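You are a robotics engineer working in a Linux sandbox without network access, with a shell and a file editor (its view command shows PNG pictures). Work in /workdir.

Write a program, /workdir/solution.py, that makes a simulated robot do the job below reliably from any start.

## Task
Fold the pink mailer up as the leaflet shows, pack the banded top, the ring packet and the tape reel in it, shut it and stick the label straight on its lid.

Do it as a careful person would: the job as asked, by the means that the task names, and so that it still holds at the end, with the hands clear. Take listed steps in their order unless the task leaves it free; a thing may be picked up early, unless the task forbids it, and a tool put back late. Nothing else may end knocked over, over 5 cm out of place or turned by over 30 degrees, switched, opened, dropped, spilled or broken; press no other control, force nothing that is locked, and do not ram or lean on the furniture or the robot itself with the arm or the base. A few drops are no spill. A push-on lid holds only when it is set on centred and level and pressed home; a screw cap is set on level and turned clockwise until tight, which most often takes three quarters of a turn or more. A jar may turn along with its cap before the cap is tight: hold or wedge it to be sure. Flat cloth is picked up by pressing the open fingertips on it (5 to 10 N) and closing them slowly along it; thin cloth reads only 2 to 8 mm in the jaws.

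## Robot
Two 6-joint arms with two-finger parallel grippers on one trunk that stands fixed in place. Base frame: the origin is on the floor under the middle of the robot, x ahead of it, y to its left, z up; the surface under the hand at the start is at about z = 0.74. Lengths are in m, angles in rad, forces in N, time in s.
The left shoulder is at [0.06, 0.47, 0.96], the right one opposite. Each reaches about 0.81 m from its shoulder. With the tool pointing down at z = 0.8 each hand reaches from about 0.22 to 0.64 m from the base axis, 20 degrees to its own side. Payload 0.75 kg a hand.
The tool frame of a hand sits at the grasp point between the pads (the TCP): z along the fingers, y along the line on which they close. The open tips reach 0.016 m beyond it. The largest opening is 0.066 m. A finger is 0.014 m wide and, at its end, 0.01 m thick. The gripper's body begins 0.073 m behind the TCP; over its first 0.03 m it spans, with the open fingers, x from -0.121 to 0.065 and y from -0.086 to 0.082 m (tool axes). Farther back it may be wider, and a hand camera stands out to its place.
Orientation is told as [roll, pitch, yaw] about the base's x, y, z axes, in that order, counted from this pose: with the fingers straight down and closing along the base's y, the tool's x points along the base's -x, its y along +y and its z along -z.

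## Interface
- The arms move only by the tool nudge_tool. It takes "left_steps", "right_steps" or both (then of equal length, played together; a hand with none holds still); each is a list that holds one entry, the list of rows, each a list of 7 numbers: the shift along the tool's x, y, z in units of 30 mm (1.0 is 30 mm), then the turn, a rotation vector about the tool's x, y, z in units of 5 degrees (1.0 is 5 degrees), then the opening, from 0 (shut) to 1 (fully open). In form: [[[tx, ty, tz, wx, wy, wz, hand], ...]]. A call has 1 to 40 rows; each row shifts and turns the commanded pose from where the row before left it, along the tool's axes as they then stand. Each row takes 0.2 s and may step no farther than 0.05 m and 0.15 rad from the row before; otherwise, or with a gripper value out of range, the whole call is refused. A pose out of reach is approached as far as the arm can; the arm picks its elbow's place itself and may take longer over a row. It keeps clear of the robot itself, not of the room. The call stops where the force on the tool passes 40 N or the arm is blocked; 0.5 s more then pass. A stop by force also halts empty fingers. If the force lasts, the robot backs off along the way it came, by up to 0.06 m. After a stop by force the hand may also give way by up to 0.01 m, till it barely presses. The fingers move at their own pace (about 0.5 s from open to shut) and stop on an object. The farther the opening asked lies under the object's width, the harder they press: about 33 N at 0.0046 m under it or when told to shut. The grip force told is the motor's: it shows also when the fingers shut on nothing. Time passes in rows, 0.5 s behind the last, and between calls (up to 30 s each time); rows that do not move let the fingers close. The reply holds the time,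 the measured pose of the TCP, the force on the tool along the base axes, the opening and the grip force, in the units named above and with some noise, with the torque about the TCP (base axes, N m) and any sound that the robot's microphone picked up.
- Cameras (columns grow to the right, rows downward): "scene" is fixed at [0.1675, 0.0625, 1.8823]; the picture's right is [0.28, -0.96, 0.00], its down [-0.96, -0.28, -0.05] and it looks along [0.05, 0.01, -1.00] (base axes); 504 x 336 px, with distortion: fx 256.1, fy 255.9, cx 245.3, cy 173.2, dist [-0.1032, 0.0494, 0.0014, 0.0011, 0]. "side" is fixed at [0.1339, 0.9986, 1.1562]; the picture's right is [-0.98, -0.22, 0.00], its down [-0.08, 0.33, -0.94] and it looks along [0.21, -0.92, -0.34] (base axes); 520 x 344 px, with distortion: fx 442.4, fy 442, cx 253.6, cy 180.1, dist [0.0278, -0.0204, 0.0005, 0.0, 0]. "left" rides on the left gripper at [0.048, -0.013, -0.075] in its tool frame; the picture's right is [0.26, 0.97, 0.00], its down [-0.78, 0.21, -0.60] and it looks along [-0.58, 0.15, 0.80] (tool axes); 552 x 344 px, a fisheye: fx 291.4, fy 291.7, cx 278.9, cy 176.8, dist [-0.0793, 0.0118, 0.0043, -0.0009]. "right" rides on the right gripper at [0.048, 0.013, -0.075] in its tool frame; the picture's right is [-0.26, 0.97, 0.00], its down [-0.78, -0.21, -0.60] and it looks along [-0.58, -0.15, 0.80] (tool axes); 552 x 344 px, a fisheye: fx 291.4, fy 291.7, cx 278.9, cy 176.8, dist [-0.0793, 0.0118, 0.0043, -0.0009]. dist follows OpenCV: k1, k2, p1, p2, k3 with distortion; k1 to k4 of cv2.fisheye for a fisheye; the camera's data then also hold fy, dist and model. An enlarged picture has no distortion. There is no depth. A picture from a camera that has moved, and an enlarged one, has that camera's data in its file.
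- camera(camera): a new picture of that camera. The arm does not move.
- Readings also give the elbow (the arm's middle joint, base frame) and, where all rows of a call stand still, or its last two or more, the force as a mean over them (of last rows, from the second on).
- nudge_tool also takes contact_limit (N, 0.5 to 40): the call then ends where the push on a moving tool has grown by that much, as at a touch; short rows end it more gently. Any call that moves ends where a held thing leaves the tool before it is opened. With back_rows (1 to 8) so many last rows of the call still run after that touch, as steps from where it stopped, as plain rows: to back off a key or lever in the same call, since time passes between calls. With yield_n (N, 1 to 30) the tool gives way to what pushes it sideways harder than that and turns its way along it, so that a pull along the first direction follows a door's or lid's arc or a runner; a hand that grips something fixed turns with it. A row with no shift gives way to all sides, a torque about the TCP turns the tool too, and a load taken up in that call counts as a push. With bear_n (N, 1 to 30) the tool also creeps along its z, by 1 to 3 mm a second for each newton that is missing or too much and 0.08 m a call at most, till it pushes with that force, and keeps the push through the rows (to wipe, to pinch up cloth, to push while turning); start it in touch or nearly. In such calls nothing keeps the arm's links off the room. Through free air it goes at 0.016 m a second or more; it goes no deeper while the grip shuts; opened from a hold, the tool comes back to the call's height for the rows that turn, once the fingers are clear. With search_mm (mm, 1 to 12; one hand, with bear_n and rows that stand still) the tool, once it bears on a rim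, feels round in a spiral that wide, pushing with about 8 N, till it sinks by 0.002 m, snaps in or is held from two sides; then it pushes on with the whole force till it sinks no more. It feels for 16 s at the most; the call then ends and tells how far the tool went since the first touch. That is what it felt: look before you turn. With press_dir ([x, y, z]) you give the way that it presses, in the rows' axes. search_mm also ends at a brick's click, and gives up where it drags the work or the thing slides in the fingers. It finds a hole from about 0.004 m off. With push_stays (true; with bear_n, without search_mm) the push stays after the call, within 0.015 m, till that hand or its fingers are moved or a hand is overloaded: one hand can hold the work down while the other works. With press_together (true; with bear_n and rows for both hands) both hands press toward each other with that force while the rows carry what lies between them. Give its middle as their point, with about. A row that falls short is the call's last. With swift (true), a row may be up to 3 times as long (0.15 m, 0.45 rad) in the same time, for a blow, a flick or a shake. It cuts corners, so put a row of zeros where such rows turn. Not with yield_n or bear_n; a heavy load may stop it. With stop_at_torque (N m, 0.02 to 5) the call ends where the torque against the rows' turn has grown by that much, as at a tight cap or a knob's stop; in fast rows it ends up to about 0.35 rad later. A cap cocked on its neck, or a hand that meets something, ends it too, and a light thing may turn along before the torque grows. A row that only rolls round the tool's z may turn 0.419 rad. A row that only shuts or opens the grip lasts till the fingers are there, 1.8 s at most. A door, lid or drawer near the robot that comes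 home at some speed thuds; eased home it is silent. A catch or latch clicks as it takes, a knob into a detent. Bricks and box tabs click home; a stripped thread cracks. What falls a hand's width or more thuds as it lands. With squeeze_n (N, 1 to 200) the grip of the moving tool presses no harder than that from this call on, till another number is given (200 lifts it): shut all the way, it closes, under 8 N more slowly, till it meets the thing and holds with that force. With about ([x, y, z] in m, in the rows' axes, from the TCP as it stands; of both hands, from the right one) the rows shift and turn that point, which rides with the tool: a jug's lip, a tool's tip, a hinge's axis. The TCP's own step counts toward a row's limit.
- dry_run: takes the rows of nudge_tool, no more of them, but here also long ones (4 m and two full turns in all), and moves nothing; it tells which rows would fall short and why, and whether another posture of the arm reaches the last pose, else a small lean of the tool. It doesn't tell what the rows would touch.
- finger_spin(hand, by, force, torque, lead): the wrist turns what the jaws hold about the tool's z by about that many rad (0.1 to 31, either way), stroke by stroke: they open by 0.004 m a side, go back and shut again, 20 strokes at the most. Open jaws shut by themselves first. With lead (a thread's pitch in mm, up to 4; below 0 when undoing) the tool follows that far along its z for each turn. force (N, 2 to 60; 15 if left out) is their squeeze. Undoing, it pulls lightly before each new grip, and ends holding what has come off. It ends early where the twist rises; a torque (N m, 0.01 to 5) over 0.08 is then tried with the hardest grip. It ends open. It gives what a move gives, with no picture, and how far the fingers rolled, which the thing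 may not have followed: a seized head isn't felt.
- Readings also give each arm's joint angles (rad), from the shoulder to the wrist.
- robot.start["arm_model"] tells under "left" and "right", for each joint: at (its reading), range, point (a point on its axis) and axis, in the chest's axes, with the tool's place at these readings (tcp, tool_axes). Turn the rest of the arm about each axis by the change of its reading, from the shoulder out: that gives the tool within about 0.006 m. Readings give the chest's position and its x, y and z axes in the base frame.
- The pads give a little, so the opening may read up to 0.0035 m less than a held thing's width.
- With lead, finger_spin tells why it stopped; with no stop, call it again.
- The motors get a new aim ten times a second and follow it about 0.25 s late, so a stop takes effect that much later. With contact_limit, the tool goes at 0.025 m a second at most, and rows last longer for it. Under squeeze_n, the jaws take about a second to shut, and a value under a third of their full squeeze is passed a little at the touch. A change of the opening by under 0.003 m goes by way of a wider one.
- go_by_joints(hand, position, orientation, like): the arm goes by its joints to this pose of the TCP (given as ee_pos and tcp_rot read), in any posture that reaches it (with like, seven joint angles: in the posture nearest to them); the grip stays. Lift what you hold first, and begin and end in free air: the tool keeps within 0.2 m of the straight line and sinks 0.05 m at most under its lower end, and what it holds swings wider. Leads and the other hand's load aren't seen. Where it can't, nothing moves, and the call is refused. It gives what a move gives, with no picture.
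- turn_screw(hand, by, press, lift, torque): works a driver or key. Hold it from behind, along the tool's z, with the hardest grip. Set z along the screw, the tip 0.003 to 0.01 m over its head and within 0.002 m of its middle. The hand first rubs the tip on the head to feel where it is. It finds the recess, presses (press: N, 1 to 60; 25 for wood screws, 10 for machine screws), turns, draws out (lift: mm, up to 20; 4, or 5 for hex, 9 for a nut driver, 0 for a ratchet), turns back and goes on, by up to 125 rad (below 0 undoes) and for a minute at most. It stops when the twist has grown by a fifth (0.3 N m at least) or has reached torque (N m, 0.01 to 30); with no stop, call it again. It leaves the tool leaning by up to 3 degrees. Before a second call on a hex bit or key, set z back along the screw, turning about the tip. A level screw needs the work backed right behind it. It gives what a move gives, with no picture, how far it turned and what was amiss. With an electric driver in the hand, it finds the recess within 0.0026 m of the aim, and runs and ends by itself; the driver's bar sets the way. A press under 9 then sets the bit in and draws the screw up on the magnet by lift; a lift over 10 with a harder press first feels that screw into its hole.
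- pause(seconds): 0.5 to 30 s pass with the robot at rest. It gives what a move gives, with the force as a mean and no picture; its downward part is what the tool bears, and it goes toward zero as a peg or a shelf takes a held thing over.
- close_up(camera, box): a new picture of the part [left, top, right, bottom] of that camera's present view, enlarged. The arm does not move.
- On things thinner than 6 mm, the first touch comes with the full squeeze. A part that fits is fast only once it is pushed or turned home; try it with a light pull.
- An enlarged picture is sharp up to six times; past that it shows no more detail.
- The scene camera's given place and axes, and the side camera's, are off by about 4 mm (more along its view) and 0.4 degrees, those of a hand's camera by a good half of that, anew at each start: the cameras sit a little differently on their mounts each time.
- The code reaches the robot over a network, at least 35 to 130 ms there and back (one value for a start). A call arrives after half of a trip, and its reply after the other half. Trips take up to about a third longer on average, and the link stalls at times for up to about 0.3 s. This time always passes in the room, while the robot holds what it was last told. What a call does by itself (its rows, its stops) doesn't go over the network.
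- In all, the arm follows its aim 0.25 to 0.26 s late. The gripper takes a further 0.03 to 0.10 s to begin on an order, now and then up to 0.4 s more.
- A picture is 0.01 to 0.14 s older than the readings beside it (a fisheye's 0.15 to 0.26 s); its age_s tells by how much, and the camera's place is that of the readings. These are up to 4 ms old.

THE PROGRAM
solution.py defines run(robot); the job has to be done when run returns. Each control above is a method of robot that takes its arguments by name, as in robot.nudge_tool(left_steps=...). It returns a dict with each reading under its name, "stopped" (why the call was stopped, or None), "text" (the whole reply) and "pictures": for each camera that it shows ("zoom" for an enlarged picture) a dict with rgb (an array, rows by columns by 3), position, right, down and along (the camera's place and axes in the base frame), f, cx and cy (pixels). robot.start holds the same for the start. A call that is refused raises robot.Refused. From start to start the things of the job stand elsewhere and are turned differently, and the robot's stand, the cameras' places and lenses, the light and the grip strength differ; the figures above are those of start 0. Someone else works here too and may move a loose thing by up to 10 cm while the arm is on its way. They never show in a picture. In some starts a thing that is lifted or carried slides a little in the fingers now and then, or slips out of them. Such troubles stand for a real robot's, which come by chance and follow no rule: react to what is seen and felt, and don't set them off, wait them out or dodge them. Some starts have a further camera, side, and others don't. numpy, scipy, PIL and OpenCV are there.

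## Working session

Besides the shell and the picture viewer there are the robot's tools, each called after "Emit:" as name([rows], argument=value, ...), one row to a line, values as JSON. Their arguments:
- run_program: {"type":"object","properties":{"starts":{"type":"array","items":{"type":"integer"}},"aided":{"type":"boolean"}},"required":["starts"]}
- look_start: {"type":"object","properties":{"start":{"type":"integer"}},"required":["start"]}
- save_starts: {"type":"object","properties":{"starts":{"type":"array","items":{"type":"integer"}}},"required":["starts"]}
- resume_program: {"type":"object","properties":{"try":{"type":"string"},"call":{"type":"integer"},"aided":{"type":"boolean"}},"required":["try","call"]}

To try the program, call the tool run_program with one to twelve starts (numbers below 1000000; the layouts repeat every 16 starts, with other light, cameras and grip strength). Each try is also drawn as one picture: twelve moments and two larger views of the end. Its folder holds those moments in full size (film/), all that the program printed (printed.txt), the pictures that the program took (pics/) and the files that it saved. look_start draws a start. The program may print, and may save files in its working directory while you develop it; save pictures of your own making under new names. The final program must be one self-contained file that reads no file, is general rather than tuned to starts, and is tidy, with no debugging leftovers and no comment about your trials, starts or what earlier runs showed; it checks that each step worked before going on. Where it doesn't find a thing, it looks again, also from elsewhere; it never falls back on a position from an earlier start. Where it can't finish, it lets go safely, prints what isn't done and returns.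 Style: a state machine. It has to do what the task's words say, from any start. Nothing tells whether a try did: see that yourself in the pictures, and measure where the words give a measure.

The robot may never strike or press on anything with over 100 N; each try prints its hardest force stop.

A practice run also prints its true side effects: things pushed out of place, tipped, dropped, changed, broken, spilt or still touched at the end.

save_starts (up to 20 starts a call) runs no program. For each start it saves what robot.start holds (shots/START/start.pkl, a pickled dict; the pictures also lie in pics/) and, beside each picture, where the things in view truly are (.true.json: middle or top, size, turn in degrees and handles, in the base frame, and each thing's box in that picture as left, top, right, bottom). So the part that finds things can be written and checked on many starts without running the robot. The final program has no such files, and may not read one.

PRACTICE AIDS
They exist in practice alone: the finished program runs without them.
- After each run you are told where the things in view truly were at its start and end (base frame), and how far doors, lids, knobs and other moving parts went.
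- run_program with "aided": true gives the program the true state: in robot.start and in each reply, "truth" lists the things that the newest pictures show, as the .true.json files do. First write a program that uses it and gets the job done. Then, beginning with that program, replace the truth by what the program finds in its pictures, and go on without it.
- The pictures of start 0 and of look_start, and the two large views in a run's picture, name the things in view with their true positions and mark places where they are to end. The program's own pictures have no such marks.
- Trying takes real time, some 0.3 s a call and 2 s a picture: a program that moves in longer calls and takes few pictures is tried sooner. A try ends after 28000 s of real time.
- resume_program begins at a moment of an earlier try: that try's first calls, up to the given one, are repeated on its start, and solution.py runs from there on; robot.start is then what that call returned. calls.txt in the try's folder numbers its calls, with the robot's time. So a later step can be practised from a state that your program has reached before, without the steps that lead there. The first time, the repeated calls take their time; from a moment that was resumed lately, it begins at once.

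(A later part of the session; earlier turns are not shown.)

```bash
cd /workdir && cat solution.py && wc -l src/*.py && cat dev.py && cat tr.sh
```

```text
import sys; sys.path.insert(0,'/workdir')
from dev import whole
def run(robot): whole(robot)
  485 src/a_base.py
  150 src/a_goods.py
  335 src/b_move.py
  735 src/c_work.py
  275 src/d_job.py
 1980 total
# development harness: loads src/*.py into one module and hooks notes, traces, checkpoints and snapshots in from outside
import sys,types,glob,pickle,os,json,traceback,time
def load():
    m=types.ModuleType('job'); sys.modules['job']=m
    for f in sorted(glob.glob('/workdir/src/*.py')): exec(compile(open(f).read(),f,'exec'),m.__dict__)
    return m
J=load(); globals().update({k:v for k,v in J.__dict__.items() if not k.startswith('__') and k!='run'})
np.set_printoptions(precision=3,suppress=True,linewidth=200)
G=types.SimpleNamespace(job=None,sn=0,snaps=(),stop=None,has_side=True,notes=None,side=None)
def note(*a): print(*a,file=G.notes or sys.stdout)
def short(n): return n.replace('pink mailer ','').replace(' wall top',' top').replace(' wall','').replace('tuck flap','tuck').replace('lid wing','wing')
def abbr(n): return {'lid':'Lid','tuck':'Tk'}.get(n) or ''.join(w[0] for w in n.split()).upper()
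def true_folds(T): return {short(n):t['now'] for n,t in T.items() if 'now' in t}
def ints(x): return '('+','.join(str(int(round(v))) for v in x)+')'
def truth_text(job,since=1):
    r=job.body.robot; T=r.truth
    s=' '.join('%s%d'%(abbr(short(n)),round(t['now'])) for n,t in sorted(T.items()) if t['n']>r.n-since and 'now' in t and abs(t['now'])>2.5)
    m=T.get('pink mailer')
    if m and m['n']>r.n-since and job.place is not None: s+=' | box%s y%.1f t%s'%(ints(job.place.local(m['centre'])),m['yaw']+90-np.degrees(job.place.x[2]),m['tilt'])
    return s
def hands_text(job):
    if job.place is None: return ''
    return ' '.join('%s%s e%s F%s w%.0f'%(h[0].upper(),ints(job.place.local(a.pose()[0])),ints(job.body.error(h)@job.place.R/MM),ints(a.load@job.place.R),a.width/MM) for h,a in job.arms.items() if a.pose()[0][2]<1.0)
def caller():
    return '<'.join([f.name for f in traceback.extract_stack() if f.filename.endswith(('c_work.py','d_job.py')) and f.name not in('go','go2','fly','run','enter','<genexpr>','<listcomp>')][::-1][:2])
class Counted:
    def __init__(s,robot,n=0): s._r=robot; s.n=n; s.start=robot.start; s.Refused=robot.Refused; s.truth={}; s.last=robot.start
    def __getattr__(s,k):
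        f=getattr(s._r,k)
        def g(**a):
            s.n+=1
            try: r=f(**a)
            except s.Refused as e: note('  [%d] REFUSED'%s.n,k,str(e)[:150]); raise
            for t in r.get('truth',[]):
                o=s.truth.get(t['name']); s.truth[t['name']]=dict(t,n=s.n)
                if o and 'mailer' not in t['name'] and np.linalg.norm(np.subtract(o['centre'],t['centre']))>0.012 and not G.job.carried and not any(w in caller() for w in('pick','peel','lay_')): note('  [%d] MOVED'%s.n,t['name'],o['centre'],o['n'],t['centre'],t['yaw'],t['tilt'])
            for l in r['text'].split('\n'):
                if 'heard' in l or 'fell short' in l or 'falls short' in l: note('  [%d] %s %s'%(s.n,caller(),l[:160]))
            if r['stopped']: note('  [%d] STOP'%s.n,caller(),r['stopped'][:160])
            if 'left_joint angles' in r: s.last=r
            return r
        return g
def after(cls,name,fn):
    old=getattr(cls,name)
    def new(*a,**k):
        r=old(*a,**k); fn(r,*a,**k); return r
    setattr(cls,name,new)
def trace(r,body,name,**a):
    job=G.job; n=body.robot.n
    if name in('nudge_tool','go_by_joints','pause'):
        other_things=' '.join('%s%s y%d t%d'%(k.split()[-1],ints(job.place.local(t['centre'])),round(t['yaw']),round(t['tilt'])) for k,t in body.robot.truth.items() if t['n']==n and k in(*GOODS,'label') and job.place is not None and any(w in caller() for w in('pick','lay_','peel','dab','aside')))
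        with open('trace.txt','a') as o: o.write('%d t%.0f %s%s: %s | %s %s\n'%(n,r['time_s'],'>'*(name=='go_by_joints'),caller(),hands_text(job),truth_text(job),other_things))
        if name=='nudge_tool' and any(w==caller().split('<')[0] for w in G.snaps): snap(job,caller().split('<')[0])
def snap(job,tag,cams=('side',),centre=(0,20,70),half=150):
    b=job.body; G.sn+=1
    if job.place is None: return
    for c in [c for c in cams if c!='side' or G.has_side] or ['scene']:
        if c=='side':
            if G.side is None: G.side=b.picture('side')
            v=G.side; P=job.place.at(centre); q=v.project(P); h=half*MM*v.data['f']/np.linalg.norm(P-v.t)
            v=b.picture('side',[max(0,q[0]-1.5*h),max(0,q[1]-h),min(519,q[0]+1.5*h),min(343,q[1]+h)])
        elif c=='scene': v=b.from_above(job.place.at(np.array(centre)+np.array([[1,1,0],[-1,1,0],[1,-1,0],[-1,-1,0]])*half*0.8))
        else: v=b.picture(c)
        cv2.imwrite(f's{b.robot.n:03d}_{tag}_{c}.png',v.rgb[:,:,::-1])
def dump(tag,view,*rest):
    job=G.job; r=job.body.robot
    pickle.dump((dict(view.data,rgb=view.rgb),view.R,view.t,view.camera,[h for hand,a in job.arms.items() if hand!=view.camera for h in a.hulls()],{k:t for k,t in r.truth.items()},r.n,*rest),open(f'v{r.n:03d}_{tag}.pkl','wb'))
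def undump(f):
    d,R,t,cam,hulls,T,n,*rest=pickle.load(open(f,'rb')); v=View(d); v.R,v.t,v.camera=R,t,cam; v.hide(hulls); return (v,T,n,*rest)
def measured(r,view,place,folds,spans):
    job=G.job; tf=true_folds(job.body.robot.truth); dump('look' if view.camera=='scene' else 'aside',view,place.x,folds,spans)
    note('  [%d] %s'%(job.body.robot.n,'look' if view.camera=='scene' else 'ASIDE'),ints((r[0].x-place.x)*[1000,1000,57.3]),'%.2f'%r[2],' '.join('%s%d'%(abbr(k),round(r[1].get(k,-99))) for k in spans),'||',truth_text(types.SimpleNamespace(body=job.body,place=r[0])))
def hook():
    after(Body,'call',trace); after(J,'measure_mailer',measured)
    after(J,'fit_label',lambda r,view,place,centre,slope:(dump('label',view,place.x,centre,slope),note('  label fit',None if r is None else r*[1,1,57.3])))
    after(J,'find_good',lambda r,view,name,*a,**k:note('  find',name,view.camera,r,G.job.body.robot.truth.get(name,{}).get('centre')) if r is None or view.camera!='scene' else None)
    after(J,'calibrate_arms',lambda r,body,place,views:note('  calibrated',len(views),r.x))
    after(Work,'lift_edge',lambda r,s,hand,low:note('  edge',hand,low,r) if not r else None)
    after(Job,'make_room',lambda r,s:note('  least_x %.3f feeder %.3f line %.3f'%(s.least_x,s.feeder,s.line)))
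    after(Body,'picture',lambda r,b,cam,box=None:dump('in',r,G.job.place.x,G.job.folds) if caller().startswith('lay_in') else dump('pick',r,G.job.place.x,G.job.folds) if caller().startswith('pick') else None)
    enter=Job.enter
    def entered(job,*state):
        r=job.body.robot; job.body.robot=None
        pickle.dump((r.n,r.last['time_s'],r.last['left_joint angles']+r.last['right_joint angles'],state,job),open('ck%03d_%s.pkl'%(r.n,state[0]),'wb')); job.body.robot=r
        note('== [%d] t%.0f'%(r.n,r.last['time_s']),*[s for s in state if not isinstance(s,tuple)])
        if G.stop and G.stop(state): return None
        try: return enter(job,*state)
        except Exception as e:
            note('  [%d] TROUBLE'%r.n,repr(e)[:200],caller_of(e)); note('     ',hands_text(job),'|',truth_text(job,3)); snap(job,'trouble',('scene','side'),half=230)
            if not isinstance(e,Trouble): note(traceback.format_exc()[-600:])
            raise
    Job.enter=entered
def caller_of(e): return '<'.join(['%s:%d'%(f.name,f.lineno) for f in traceback.extract_tb(e.__traceback__) if f.filename.endswith(('c_work.py','d_job.py')) and f.name not in('go','fly','enter')][::-1][:3])
def restore(robot):
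    best=[]
    for f in sorted(glob.glob('/workdir/runs/*/ck[0-9]*.pkl'),key=os.path.getmtime,reverse=True)[:3000]:
        if os.path.dirname(f)==os.getcwd() or os.path.basename(os.path.dirname(f)).split('_')[1]!=os.getcwd().split('_')[-1] and 'start' in os.getcwd(): continue
        try: n,t,q,state,job=pickle.load(open(f,'rb'))
        except Exception: continue
        d=np.abs(np.array(q)-(robot.start['left_joint angles']+robot.start['right_joint angles'])).max()
        if abs(t-robot.start['time_s'])<5 and d<0.03 and (G.match is None or G.match in f): best.append((round(abs(t-robot.start['time_s'])+100*d,2),f,n,state,job))
    if not best: raise Exception('no checkpoint at %s'%robot.start['time_s'])
    _,f,n,state,job=min(best,key=lambda b:b[:2]); job.body.robot=Counted(robot,n); note('restored',f,os.getcwd()); return job,state
def begin(robot,snaps=(),stop=None,match=None):
    G.notes=open('notes.txt','w',buffering=1); G.snaps,G.stop,G.match=snaps,stop,match; hook()
    if robot.start['time_s']>1:
        job,state=restore(robot); G.has_side=getattr(job,'has_side',True)
    else:
        job,state=Job(Counted(robot)),None; job.has_side=G.has_side='side' in robot.start['pictures']
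    G.job=job; return job,state
def whole(robot,first=None,**k):
    job,state=begin(robot,**k)
    if first or state: Job.survey=lambda self:first or state
    job.run(); snap(job,'end',('scene','side'),centre=(0,0,70),half=110); note('END undone:',job.undone,'t%.0f'%job.body.robot.last['time_s'],truth_text(job,2))
    T=job.body.robot.truth
    if 'label' in T and 'pink mailer lid' in T:
        a=np.radians(T['pink mailer']['yaw']); note('    label-lid',ints(rot_z(a).T@(np.array(T['label']['centre'])-T['pink mailer lid']['centre'])*1000),'yaw %.1f'%(T['label']['yaw']-np.degrees(a)),'tilt',T['label']['tilt'],T['label'].get('foot_top_z'))
def overlay(v,place,folds,scale=1):
    im=cv2.resize(v.rgb[:,:,::-1].copy(),None,fx=scale,fy=scale,interpolation=cv2.INTER_CUBIC)
    for q in v.project(rim_points(place,folds,v.t)):
        if abs(q).max()<3000: cv2.circle(im,tuple(np.round((q+0.5)*scale-0.5).astype(int).tolist()),1 if scale>1 else 0,(0,255,0),-1)
    return im
#!/bin/bash
# troubles of a batch
for d in runs/$1*; do echo "#### $d"; grep -A1 "TROUBLE" $d/notes.txt | grep -v "^--" | cut -c1-${2:-200} | sed "s/Trouble(//; s/the readings are from after the stop.*measured one//" | awk -v full=${3:-1} '/TROUBLE/{k=$0; sub(/\[[0-9]+\]/,"",k); show=(c[k]++<full); if(show) print; else printf "%s again; ",$1; next} show{print}'; grep -h "MOVED\|REFUSED\|thud\|crack\|label-lid\|END" $d/notes.txt | cut -c1-170 | awk '/REFUSED/{r++; if(r>2) next} {print}'; done
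```

```bash
cd /workdir && cat src/d_job.py
```

```text
# ---------------------------------------------------------------- the state machine

TRIES = 4
FOLDING_X, STATION_X, STATION_Y = 0.415, 0.355, 0.03
# While one hand works on a side wall, the other holds the flat flap or the finished wall opposite.
OPPOSITE = {"left": "flap", "right": "side"}
# After trouble a state is entered again, except for these, which start over from an earlier one.
START_OVER = {("lift_walls",): ("square_up",), ("press_home",): ("shut",), ("smooth_label",): ("stick_label",),
              **{("roll_side", h): ("erect_walls", h, OPPOSITE[h], 84, ("roll_side", h)) for h in HANDS}}
WALLS = {"back": (55, 100), "front": (55, 100)}
OPEN_LID = {"lid": (-6, 75), "tuck": (0, 115)}
ANY_LID = {**OPEN_LID, "lid": (-6, 102)}


class Job(Work):
    """Each state does one step, checks it, and gives the state that follows, with that state's arguments."""

    def __init__(self, robot):
        super().__init__(robot)
        self.undone = ["fold the mailer up", *("pack the " + name for name in GOODS), "shut the lid", "stick the label on"]
        self.least_x = self.feeder = self.line = None

    def run(self):
        state, troubles = ("survey",), Counter()
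        while state:
            try:
                state = self.enter(*state)
            except (Trouble, ValueError) as trouble:
                self.let_go()
                troubles[state] += 1
                if troubles[state] == TRIES:
                    print("Stopped: %s. Not done: %s." % (trouble, "; ".join(self.undone)))
                    return
                state = START_OVER.get(state, state)

    def enter(self, name, *arguments):
        return getattr(self, name)(*arguments)

    def done(self, goal):
        with suppress(ValueError):
            self.undone.remove(goal)

    # -- getting ready

    def survey(self):
        """Find the blank, and use it as the target by which arms and cameras are calibrated."""
        self.hands_off()
        self.limber()
        self.place, above = self.search_blank()
        views = [found for hand in HANDS for found in self.blank_views(hand)]
        again = self.search_blank()[0]
        require(np.abs((again.x - self.place.x) / [0.003, 0.003, 0.02]).max() < 1, "the blank has moved")
        self.place = calibrate_arms(self.body, self.place, views)
        calibrate_scene(self.body, self.place, above)
        return ("make_room",)

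    def make_room(self):
        """Choose the line on which the blank fits between the feeder and the board, and clear goods off it."""
        label = self.search_label()
        self.feeder = label.at(corners((-60, -20), (60, 100), 0))[:, 1].max()
        self.least_x = max(0.30, label.x[0] - 0.01)
        self.park("right")
        for _ in range(len(GOODS) + 1):
            view, low, high = next(self.table_views())
            plan = Plan(view, low, high, TABLE + BOARD, 0.003)
            self.line = np.clip(board_edge(plan) - 0.275, self.feeder + 0.25, max(0, self.feeder + 0.28))
            spots = {name: find_good(view, name, low, high, TABLE + 0.014) for name in GOODS}
            spots = {name: spot for name, spot in spots.items() if spot is not None}
            near = [name for name, spot in spots.items() if footprint(name, spot)[:, 1].min() < self.line + 0.268]
            if not near:
                return ("square_up",)
            self.move_aside(near[0], spots, plan, self.line + 0.29)
        raise Trouble("the goods could not be moved out of the mailer's way")

    def square_up(self):
        """Lay the blank square to the robot, with its lid beyond the feeder."""
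        self.hands_off()
        goal = Place(self.least_x, self.line, 0)
        for _ in range(6):
            self.look()
            if self.folds.get("back", 0) > 15:
                return ("fold_back",)
            if np.abs((goal.x - self.place.x) / [0.008, 0.012, 0.05]).max() < 1:
                return ("lift_walls",)
            self.shove(goal)
        raise Trouble("the mailer could not be squared up")

    # -- folding

    def lift_walls(self):
        """Get both long walls off the table."""
        self.hold("right", "floor")
        if self.folds.get("back", 0) <= 15:
            self.pinch_flap("left")
            self.unpin()
            self.loose = {"back": (0, 100)}
            self.tip_blank()
            self.break_creases()
            self.park("right")
            self.unpin()
            self.pin("left", "flap")
            self.look()
        require(self.folds["back"] > 15, "the back wall did not rise")
        return ("fold_back",)

    def fold_back(self):
        """Fold the back wall far over, so that it springs back no farther than upright."""
        self.hold("left", "flap")
        for least in (81, 78, 70):
            self.drag(Place(max(0.37, self.least_x), self.line, 0))
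            self.overfold_back(150)
            self.hold("left", "flap")
            if self.folds["back"] > least:
                return ("fold_front",)
        raise Trouble("the back wall does not stand")

    def fold_front(self):
        self.hold("left", "flap")
        self.drag(Place(FOLDING_X, self.line, 0))
        self.overfold_front(150)
        self.loose["front"] = (0, 100)
        self.hold("left", "flap")
        require(self.folds["front"] > 60, "the front wall does not stand")
        self.loose = dict(WALLS)
        return "fold_ears", "right"

    def fold_ears(self, hand):
        self.hold(other(hand), "flap")
        self.drag(Place(FOLDING_X, self.line, 0))
        for wall in WALLS:
            self.push_ear(hand, wall)
        self.spread_ears(hand)
        return ("fold_ears", "left") if hand == "right" else ("erect_walls", "left", "flap", 84, ("raise_side", "left"))

    def erect_walls(self, hand, spot, upright, then):
        """Bring both long walls to an angle, or as near to it as they will stay."""
        self.hold(other(hand), spot)
        self.loose.pop("front", None)
        for slack in (0, 2, 10):
            self.look_aside(hand, WALLS)
            leaning = [wall for wall in WALLS if self.folds[wall] < upright - slack]
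            if not leaning:
                return then
            for wall in leaning:
                self.erect(hand, wall)
        raise Trouble("the long walls do not stay upright")

    def raise_side(self, hand):
        outer = hand + " outer"
        self.hold(other(hand), OPPOSITE[hand])
        self.loose[outer] = (0, 70)
        if self.folds.get(outer, 0) < 30:
            self.pinch_flap(hand)
            self.stand_flap(hand)
            self.hold(other(hand), OPPOSITE[hand])
        require(self.folds[outer] > 30, "the %s side wall did not rise" % hand)
        return "roll_side", hand

    def roll_side(self, hand):
        """Roll a side wall over the ears till its tab clicks."""
        clicks, outer = self.body.clicks, hand + " outer"
        self.loose[outer] = (15, 92)
        self.roll_flap(hand)
        require(self.body.clicks > clicks, "the tab of the %s side wall did not click" % hand)
        del self.loose[outer]
        self.folds.update({outer: 90, hand + " top": 82, hand + " inner": 98})
        if hand == "left":
            return "shift", max(STATION_Y, self.feeder + 0.315), ("raise_side", "right")
        return "shift", STATION_Y, ("erect_walls", "right", "side", 79, ("shift", STATION_Y, ("pack", 0)))

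    def shift(self, y, then):
        """Bring the mailer to where the hands have room beside it."""
        goal = Place(STATION_X, y, 0)
        for _ in range(3):
            self.hands_off()
            self.look()
            if np.abs((goal.x - self.place.x) / [0.015, 0.018, 0.1]).max() < 1:
                return then
            self.carry("left", goal)
        raise Trouble("the mailer did not slide along")

    # -- packing

    def pack(self, index):
        self.done("fold the mailer up")
        name = list(GOODS)[index]
        self.hands_off()
        self.look()
        spot = self.search_good(name)
        if (np.abs(self.place.local(vec(*spot[:2], TABLE))[:2]) > (70, 45)).any():
            self.lay_in(name, spot)
        self.done("pack the " + name)
        return ("pack", index + 1) if index + 1 < len(GOODS) else ("fold_tuck",)

    # -- shutting

    def fold_tuck(self):
        self.hold("left", "side")
        self.look_aside("right", {**WALLS, **OPEN_LID})
        self.roll_tuck("right")
        self.look_aside("right", {**WALLS, **OPEN_LID})
        require(self.folds["tuck"] > 35, "the tuck flap is not folded")
        return self.next_wing()

    def next_wing(self):
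        for hand in ("right", "left"):
            if self.folds.get(hand + " wing", 0) < 70:
                return "fold_wing", hand
        return ("shut",)

    def fold_wing(self, hand):
        """Fold a wing of the lid in, and check it from the other side, where it shows against the table."""
        wing = hand + " wing"
        self.hold(other(hand), "side")
        self.look_aside(hand, {**WALLS, **OPEN_LID})
        self.pinch_wing(hand)
        self.hands_off()
        self.look()
        self.folds[wing] = 0
        self.look_aside(other(hand), {wing: (0, 100), **WALLS, **OPEN_LID})
        require(self.folds[wing] >= 70, "the %s wing of the lid is not folded" % hand)
        return self.next_wing()

    def shut(self, upright=76):
        self.hands_off()
        self.look()
        self.look_aside("left", {**WALLS, **ANY_LID})
        if self.lid_gap() < 20:
            return ("press_home",)
        if self.folds["front"] < upright:
            return "erect_walls", "left", "side", 79, ("shut", 0)
        self.park("left")
        self.tuck_in("left")
        return ("press_home",)

    def lid_gap(self):
        return 180 - self.folds["back"] - self.folds["lid"]

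    def press_home(self):
        self.hands_off()
        self.look(ANY_LID, 0.4)
        self.look_aside("left", {**WALLS, **ANY_LID})
        require(self.lid_gap() < 20, "the lid has sprung open")
        self.press_lid("left")
        self.look_aside("left", {**WALLS, **ANY_LID})
        require(self.lid_gap() < 8, "the lid does not stay shut")
        self.done("shut the lid")
        return ("stick_label",)

    # -- the label

    def stick_label(self):
        self.hands_off()
        self.look()
        self.peel(self.search_label())
        self.lay_label()
        return ("smooth_label",)

    def smooth_label(self):
        self.hands_off()
        self.look(least=0.3)
        goal = self.label_goal()
        self.dab(goal + [*self.see_label(goal, vec(0, 0))[:2], 0])
        self.hands_off()
        self.look(least=0.3)
        self.done("stick the label on")
        if abs(self.see_label(self.label_goal(), vec(0, 0))[2]) > np.radians(6):
            print("Not done: the label is on the lid, but not straight.")
        return None


def run(robot):
    Job(robot).run()
```

```bash
cd /workdir && sed -n 1,380p src/c_work.py
```

```text
# ---------------------------------------------------------------- the hands' work

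# Where a hand presses the mailer down: fingertips, tool axes, opening, and how far aside it comes in.
HOLDS = {"floor": (vec(0, -15, 6), tool(0, 33), 0, 0), "floor front": (vec(0, -28, 6), tool(0, 33), 0, 0),
         "front": (vec(20, -75, 6), tool(0, 22, -90), 0, 0), "flap": (vec(142, 0, 6), tool(0, 33), 1, 0),
         "side": (vec(75, -14, 80), tool(0, 36), 0.72, 25)}
FLAP_END, FLAP_GRIP = (232.8, -22), (215, -22)
CARRY_HEIGHT = TABLE + 0.145


class Anchor:
    """A hand that presses the mailer down, with its pose and the mailer's place at one moment."""

    def __init__(self, arm, spot, place):
        self.arm, self.hand, self.spot, self.place = arm, arm.hand, spot, place
        self.p, self.R = arm.pose()
        self.p[2] = arm.pose(arm.aim)[0][2]

    def place_now(self):
        """The card has gone where the hand has."""
        p, R = self.arm.pose()
        yaw = turn_of(R @ self.R.T)[2]
        return Place(*(p + rot_z(yaw) @ (self.place.origin - self.p))[:2], self.place.x[2] + yaw)

    def pose_for(self, goal):
        return goal.at(self.place.local(self.p)), goal.R @ self.place.R.T @ self.R


class Work:
    """The motions of the job, and what is known of the mailer. Poses in the mailer's frame are written for the right
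    hand; the left hand's are their mirror images."""

    def __init__(self, robot):
        self.body = Body(robot)
        self.arms = self.body.arms
        self.place = None
        self.folds = {}
        self.loose = {}
        self.anchor = None
        self.carried = {}

    def way(self, hand, p=None, R=None, force=None, place=None, **rest):
        place = place or self.place
        mirror = np.diag([SIGN[hand], 1.0, 1.0])
        return Way(None if p is None else place.at(mirror @ p),
                   None if R is None else place.R @ mirror @ R @ np.diag([1.0, SIGN[hand], 1.0]),
                   force=None if force is None else place.R @ mirror @ force, **rest)

    def tip(self, hand):
        return self.place.local(self.arms[hand].pose()[0]) * [SIGN[hand], 1, 1]

    def miss(self, hand):
        """How far (mm) the fingertips are from where they were sent."""
        return self.body.error(hand) @ self.place.R / MM * [SIGN[hand], 1, 1]

    def point(self, panel, uv, folds):
        """Where a point of a panel is with these folds."""
        R, t = panel_frames(folds)[panel]
        return R @ vec(*uv, CARD / 2) + t

    def go(self, hand, *ways, free=False, **options):
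        self.body.move({hand: [self.way(hand, **w) for w in ways]}, free, **options)

    def fly(self, hand, p, R, like=PLAIN):
        way = self.way(hand, p, R)
        self.body.jump(hand, way.p, way.R, like)

    def park(self, hand):
        p = vec(0.30, -0.42 * SIGN[hand], 1.03)
        if np.linalg.norm(self.arms[hand].pose()[0] - p) > 0.01:
            self.body.jump(hand, p, DOWN)

    # -- letting go

    def put_back(self, hand):
        if hand in self.carried:
            p, R, width = self.carried.pop(hand)
            if self.arms[hand].width > width:
                here = self.arms[hand].pose()[0]
                self.body.move({hand: [Way(vec(*here[:2], max(here[2], CARRY_HEIGHT))), Way(vec(*p[:2], CARRY_HEIGHT), R),
                                       Way(p + 0.02 * EZ), Way(p + 0.002 * EZ, speed=0.03)]}, holding=True)

    def withdraw(self, hand):
        arm = self.arms[hand]
        p, R = arm.pose()
        if p[2] < TABLE + 0.26:
            grip = max(arm.grip, min(1, arm.width / 0.066 + 0.2))
            self.body.move({hand: [Way(p, R, grip, 0 * EZ, rows=3), Way(rows=2)]}, squeeze_n=200)
            self.body.move({hand: [Way(p - 0.09 * R[:, 2], speed=0.05)]})
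            self.body.move({hand: [Way(p - 0.09 * R[:, 2] + 0.05 * EZ)]})

    def let_go(self):
        """Put back what is carried, open the fingers, draw both hands out and park them; a pressing hand goes last."""
        last, self.anchor = self.anchor and self.anchor.hand, None
        for hand in sorted(HANDS, key=lambda h: h == last):
            for step in (self.put_back, self.withdraw, self.park):
                with suppress(Trouble):
                    step(hand)

    # -- finding and calibrating

    def limber(self):
        """Move both hands up, down, out and in through free air, to learn their joints' friction."""
        for x, y, z in ((0.36, 0.26, 0.93), (0.36, 0.26, 0.96), (0.40, 0.21, 0.96), (0.40, 0.21, 0.92), (0.36, 0.26, 0.94),
                        (0.39, 0.22, 0.92), (0.39, 0.22, 0.96), (0.35, 0.27, 0.96), (0.35, 0.27, 0.92), (0.30, 0.42, 1.03)):
            self.body.move({h: [Way(vec(x, -y * SIGN[h], z), DOWN, 1, speed=0.1)] for h in HANDS}, free=True)

    def overlook(self, hand, x, y):
        """A picture of the table round a point, taken from above with a hand's camera."""
        R = DOWN @ rot_y(np.radians(20))
        self.body.jump(hand, vec(x - 0.04, y, 1.03), R)
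        return self.body.picture(hand)

    def search_blank(self):
        """The flat blank's place, and an enlarged scene picture of it."""
        rough = find_blank(self.body.picture("scene"))
        for hand in HANDS:
            if rough is None:
                rough = find_blank(self.overlook(hand, 0.36, -0.1 * SIGN[hand]))
                self.park(hand)
        require(rough, "the flat mailer was not found")
        above = self.body.from_above(rough.at(blank_outline()[0]))
        place = fit_blank(above, rough)
        require(place, "the flat mailer was not found")
        return place, above

    def blank_views(self, hand):
        """Pictures of the blank from several sides, each with its camera located by it."""
        views, square = [], Place(*self.place.x[:2], 0)
        ways = [self.way(hand, vec(u, v, w), tool(*angles), place=square, speed=0.12) for u, v, w, *angles in (
            (80, -10, 150, -60, 20, 30), (40, 60, 110, -80, 35, 0), (90, 40, 100, 20, 30, 80),
            (110, 0, 140, -30, 10, -30), (70, -20, 90, -70, 30, -70), (30, 30, 130, -30, 35, -20))]
        self.body.jump(hand, ways[0].p, ways[0].R)
        for way in ways:
            with suppress(Trouble):
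                self.body.move({hand: [way, Way(rows=2)]}, free=True)
                view = self.body.picture(hand)
                views.append((view, locate_camera(view, self.place)))
        self.park(hand)
        return [(view, weight) for view, weight in views if weight is not None]

    def look(self, spans=None, least=0.55):
        """Find the mailer from above, with its loose folds and those in `spans`, each within its span of angles."""
        spans = {**self.loose, **(spans or {})}

        def picture(place, margin):
            poses = self.folds, {**self.folds, **{name: low for name, (low, _) in spans.items()}}
            return self.body.from_above(np.concatenate([rim_points(place, f, self.body.scene.t) for f in poses]), margin)

        found = measure_mailer(picture(self.place, 0.05), self.place, self.folds, spans)
        if found[2] < 0.75:
            rough = find_mailer(picture(self.place, 0.16), self.place, self.folds)
            found = max(found, measure_mailer(picture(rough, 0.05), rough, self.folds, spans), key=lambda f: f[2])
        require(found[2] > least, "the mailer does not look as it should")
        self.believe(*found[:2])

    def believe(self, place, folds):
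        self.place, self.folds = place, folds
        if self.anchor:
            self.anchor = Anchor(self.anchor.arm, self.anchor.spot, place)

    def look_aside(self, hand, spans):
        """Measure folds from the side with a hand's camera."""
        self.fly(hand, vec(182, 0, 238), tool(0, 35))
        self.go(hand, dict(grip=1, rows=3))
        place, folds, fit = measure_mailer(self.body.picture(hand), self.place, self.folds, spans)
        require(fit > 0.4, "the mailer does not look as it should from the side")
        self.believe(Place(place.x[0], *self.place.x[1:]), folds)

    # -- holding the mailer down and moving it

    def pin(self, hand, spot):
        """Stand the fingertips on the card and press."""
        p, R, grip, aside = HOLDS[spot]
        self.fly(hand, p + [aside, 0, 90], R)
        self.go(hand, dict(p=p + [aside, 0, 25], R=R, grip=grip), dict(p=p + 10 * EZ), free=True)
        self.body.settle(hand)
        self.go(hand, dict(p=p, speed=0.02), dict(force=-14 * EZ))
        self.anchor = Anchor(self.arms[hand], spot, self.place)

    def unpin(self):
        anchor, self.anchor = self.anchor, None
        self.place = anchor.place_now()
        self.body.move({anchor.hand: [Way(*anchor.pose_for(self.place), force=0 * EZ)]})
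        p, aside = self.tip(anchor.hand), HOLDS[anchor.spot][3]
        self.go(anchor.hand, dict(p=p + [aside / 2, 0, 25], speed=0.04), dict(p=p + [aside, 0, 90]), free=True)

    def hands_off(self):
        if self.anchor:
            self.park(other(self.anchor.hand))
            self.unpin()
        for hand in HANDS:
            self.park(hand)

    def hold(self, hand, spot):
        """Have one hand press the mailer down and the other one out of the way, and look."""
        if self.anchor and (self.anchor.hand, self.anchor.spot) == (hand, spot) and self.arms[hand].load[2] > 12:
            self.park(other(hand))
        else:
            self.hands_off()
            self.look()
            self.pin(hand, spot)
        expected = self.place
        self.look()
        require(np.linalg.norm(self.place.origin - expected.origin) < 0.02, "the mailer has moved under the hand")

    def drag(self, goal):
        """Bring the mailer to a place with the hand that presses its side flap down; to turn it, with both hands."""
        for _ in range(4):
            off, anchors = np.abs((goal.x - self.place.x) / [0.012, 0.018, 0.07]), [self.anchor]
            if off.max() < 1:
                return
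            if off[2] > 1:
                self.pin(other(self.anchor.hand), "flap")
                anchors.append(self.anchor)
            pull, path = 6 * unit(goal.origin - self.place.origin), np.linspace(self.place.x, goal.x, 4)[1:]
            self.body.move({a.hand: [Way(force=pull - 10 * EZ), *(Way(*a.pose_for(Place(*x)), speed=0.05) for x in path)]
                            for a in anchors})
            self.body.move({a.hand: [Way(*a.pose_for(a.place_now()), force=-14 * EZ)] for a in anchors})
            if len(anchors) > 1:
                self.unpin()
                self.park(anchors[1].hand)
            self.anchor, self.place = anchors[0], anchors[0].place_now()
            self.look()
        raise Trouble("the mailer did not slide along")

    def shove(self, goal):
        """Drag the flat blank toward a place, with the shut fingers of each hand on a side flap."""
        start = self.place
        end = Place(*goal.x[:2], start.x[2] + np.clip(goal.x[2] - start.x[2], -0.36, 0.36))
        lag = np.clip(end.x - start.x, [-0.009, -0.004, -0.035], [0.009, 0.004, 0.035])
        stance = Place(np.clip(start.x[0], 0.29, 0.35), start.x[1], 0)

        def stand(height, place=start, **rest):
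            ways = {h: self.way(h, vec(95, 0, height), tool(0, 15, 90), place=stance, **rest) for h in HANDS}
            return {h: Way(place.at(start.local(w.p)), place.R @ start.R.T @ w.R, 0, w.force, w.speed)
                    for h, w in ways.items()}

        def both(*steps, free=False):
            self.body.move({h: [s[h] for s in steps] for h in HANDS}, free)

        for hand, way in stand(90).items():
            if np.linalg.norm(turn_of(way.R.T @ self.arms[hand].pose()[1])) > 0.5:
                self.body.jump(hand, way.p, way.R)
        both(stand(90, speed=0.15), stand(12), free=True)
        both(stand(4, speed=0.03), stand(4, force=-6 * EZ))
        both(*[stand(4, Place(*x), speed=0.05) for x in np.linspace(start.x, end.x + lag, 4)[1:]])
        both(stand(4, end, force=0 * EZ), stand(40, end))
        self.place = end

    # -- getting hold of a side flap

    def lift_edge(self, hand, low):
        """Lay the outer finger's pad against the end of a flat side flap, aiming `low` mm under the table's top, bend the
        flap up by friction and ease it back, which leaves its edge off the table. Tells whether the edge came along."""
        def raised(a, aside=(-2, 0, 0), push=10, **rest):
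            edge = self.point("right inner", FLAP_END, {"right top": a / 2, "right inner": a / 2}) - (CARD / 2 + low) * EZ
            return dict(p=edge - pad_corner(R, grip, EX) + aside, R=R, grip=grip,
                        force=-push * np.interp(a, [20, 58], [1, 0.5]) * vec(cosd(a), 0, sind(a)), **{"speed": 0.05, **rest})

        arm, R, grip = self.arms[hand], pad_tool(0, 3), 0.85
        self.go(hand, raised(0, (10, 0, 30), 0, speed=0.1), raised(0, (6, 0, 10), 0), free=True)
        self.body.settle(hand)
        unloaded = arm.width
        self.go(hand, raised(0, (6, 0, 0), 0, speed=0.02), raised(0, rows=3), raised(6, rows=12), *map(raised, (12, 22, 33, 45)),
                dict(rows=5))
        caught = arm.width - unloaded > 0.4 * MM
        self.go(hand, *map(raised, (33, 22, 15) if caught else ()), raised(15, (10, 0, 0), 0), free=True)
        return caught

    def pinch_flap(self, hand):
        """Swing up the end of a side flap and shut the fingers on it. The other hand presses the card down."""
        def raised(a, away=0):
            R = pad_tool(0, np.interp(a, [12, 62], [10, 28]))
            edge = self.point("right inner", FLAP_END, {"right top": a})
            return dict(p=edge - 28 * R[:, 1] * np.sign(R[0, 1]) + 15 * R[:, 2] + away * EX, R=R, grip=0.85, speed=0.06,
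                        force=vec(-cosd(a), 0, -sind(a)) * np.interp(a, [30, 55], [4, 0]) * (away == 0))

        self.fly(hand, vec(*FLAP_GRIP, 90), pad_tool(0, 8))
        if self.folds.pop(hand + " top", 0) < 10:
            require(any(self.lift_edge(hand, low) for low in (1.2, 2.5, 2.5, 4, 4)), "the %s side flap did not rise" % hand)
        self.go(hand, dict(raised(12.5, 12), speed=0.03), free=True)
        self.go(hand, dict(raised(12.5), rows=3), *[raised(a) for a in np.linspace(12.5, 62, 8)[1:]])
        self.go(hand, dict(p=self.point("right inner", FLAP_GRIP, {"right top": 62}), grip=0.12, rows=5), dict(grip=0),
                dict(rows=2))
        self.check_pinch(hand)
        self.folds[hand + " top"] = 15

    def check_pinch(self, hand):
        require(self.arms[hand].width > 1.2 * MM, "the %s hand does not hold the card" % hand)

    # -- the back and front walls

    def fork(self, a, crease="back"):
        """The right hand's pose with the lid between its open fingers, when the back wall stands at this angle, or
        when the whole blank is raised by this angle about the front crease."""
        R, grip = tool(0, 60, np.interp(a, [10, 146], [80, -35])), np.interp(a, [100, 101], [1, 0.5])
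        p = against(R, {"back": a}, ["lid"], (60, np.interp(a, [30, 100], [171, 151])), -1, grip)
        if crease == "front":
            p = p + 98 * vec(0, cosd(a) - 1, sind(a))
        return dict(p=np.maximum(p, [-np.inf, -np.inf, 41]), R=R, grip=grip)

    def enter_fork(self, a):
        entry = self.fork(a)
        self.fly("right", vec(200, 100, 200), entry["R"], SIDE_ON + [0, 0, 0, 0, 0, 0.7])
        self.go("right", dict(entry, p=entry["p"] + [95, 0, 30]), dict(entry, p=entry["p"] + [90, 0, 0]),
                dict(entry, speed=0.05), free=True)
        require(np.linalg.norm(self.miss("right")) < 10, "no finger got under the lid")

    def swing_fork(self, start, end, crease="back"):
        angles = np.linspace(start, end, int(abs(end - start) / 9) + 2)[1:]
        self.go("right", *[self.fork(a, crease) for a in angles], free=True)

    def leave_fork(self, a):
        leave = self.fork(a)
        self.go("right", dict(p=leave["p"] - 110 * leave["R"][:, 2]), free=True)

    def tip_blank(self):
        """Tip the blank about its front edge by the pinched left flap, and hand it over to a finger under the lid."""
        p, R = self.tip("left"), pad_tool(0, 28)
        pitch, pivot = turn(np.radians(10) * EX), vec(0, -121, 0)
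        tipped = dict(p=pitch @ (p - pivot) + pivot + 2 * EZ, R=pitch @ R, speed=0.04)
        self.go("left", tipped)
        self.place = Place(max(self.place.x[0], 0.33), *self.place.x[1:])
        self.go("left", tipped)
        self.check_pinch("left")
        self.enter_fork(0)
        self.go("left", dict(p=p + 15 * EZ, R=R, speed=0.04), dict(grip=0.6), dict(p=p + 15 * EZ - 70 * R[:, 2]))

    def break_creases(self):
        """With a finger under the lid, bend the creases of both long walls, so that these stay off the table."""
        self.pin("left", "front")
        self.swing_fork(6, 58, "front")
        self.swing_fork(58, 10, "front")
        self.unpin()
        self.folds["front"] = 15
        self.pin("left", "floor front")
        self.swing_fork(15, 78)
        self.swing_fork(78, 20)
        self.leave_fork(20)
        self.folds["back"] = 30

    def overfold_back(self, angle):
        rest = self.folds["back"]
        self.enter_fork(rest - 10)
        self.swing_fork(rest - 10, angle)
        self.body.call("pause", seconds=20)
        self.swing_fork(angle, 68)
        self.leave_fork(68)
        self.folds["back"] = 80

    def overfold_front(self, angle):
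        def push(a, grip=0.5):
            R = pad_tool(-90, np.interp(a, [50, 110], [10, 32]), 8, 90)
            if a < 65:
                p = self.point("front", (30, -121.3), {"front": a}) - pad_corner(R, grip, -EY)
                p = p + R[:, 2] * np.interp(a, [12, 22], [10, 16])
            else:
                p = against(R, {"front": a}, ["front"], (25, -104), 1, grip)
            along = vec(0, cosd(a), -sind(a))
            return dict(p=p, R=R, grip=grip, speed=0.06, force=along * np.interp(a, [25, 55], [4, 0]))

        rest = np.clip(self.folds["front"], 12, 64)
        entry, leave = dict(push(rest, 1), force=0 * EZ), push(68)
        self.fly("right", entry["p"] + [0, -8, 80], entry["R"])
        self.go("right", dict(entry, p=entry["p"] + [0, -8, 30]), dict(entry, p=entry["p"] + [0, -8, 0]), free=True)
        self.go("right", dict(push(rest, 1), rows=3), *[push(a, np.interp(a, [45, 70], [1, 0.6])) for a in np.linspace(rest, 70, 7)[1:]])
        self.go("right", *[push(a) for a in np.linspace(70, angle, 9)[1:]], free=True)
        self.body.call("pause", seconds=20)
        self.go("right", *[push(a) for a in np.linspace(angle, 68, 7)[1:]], dict(p=leave["p"] - 50 * leave["R"][:, 2]),
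                dict(p=vec(190, -100, 150)), free=True)
        self.folds["front"] = 78

    def erect(self, hand, wall):
        """Push a long wall in from outside until it is upright."""
        R, panel, uv = (tool(-10, 30), "front", (35, -110)) if wall == "front" else (tool(20, 60), "right wing", (86, 138))
        away = EY if wall == "back" else -EY
```

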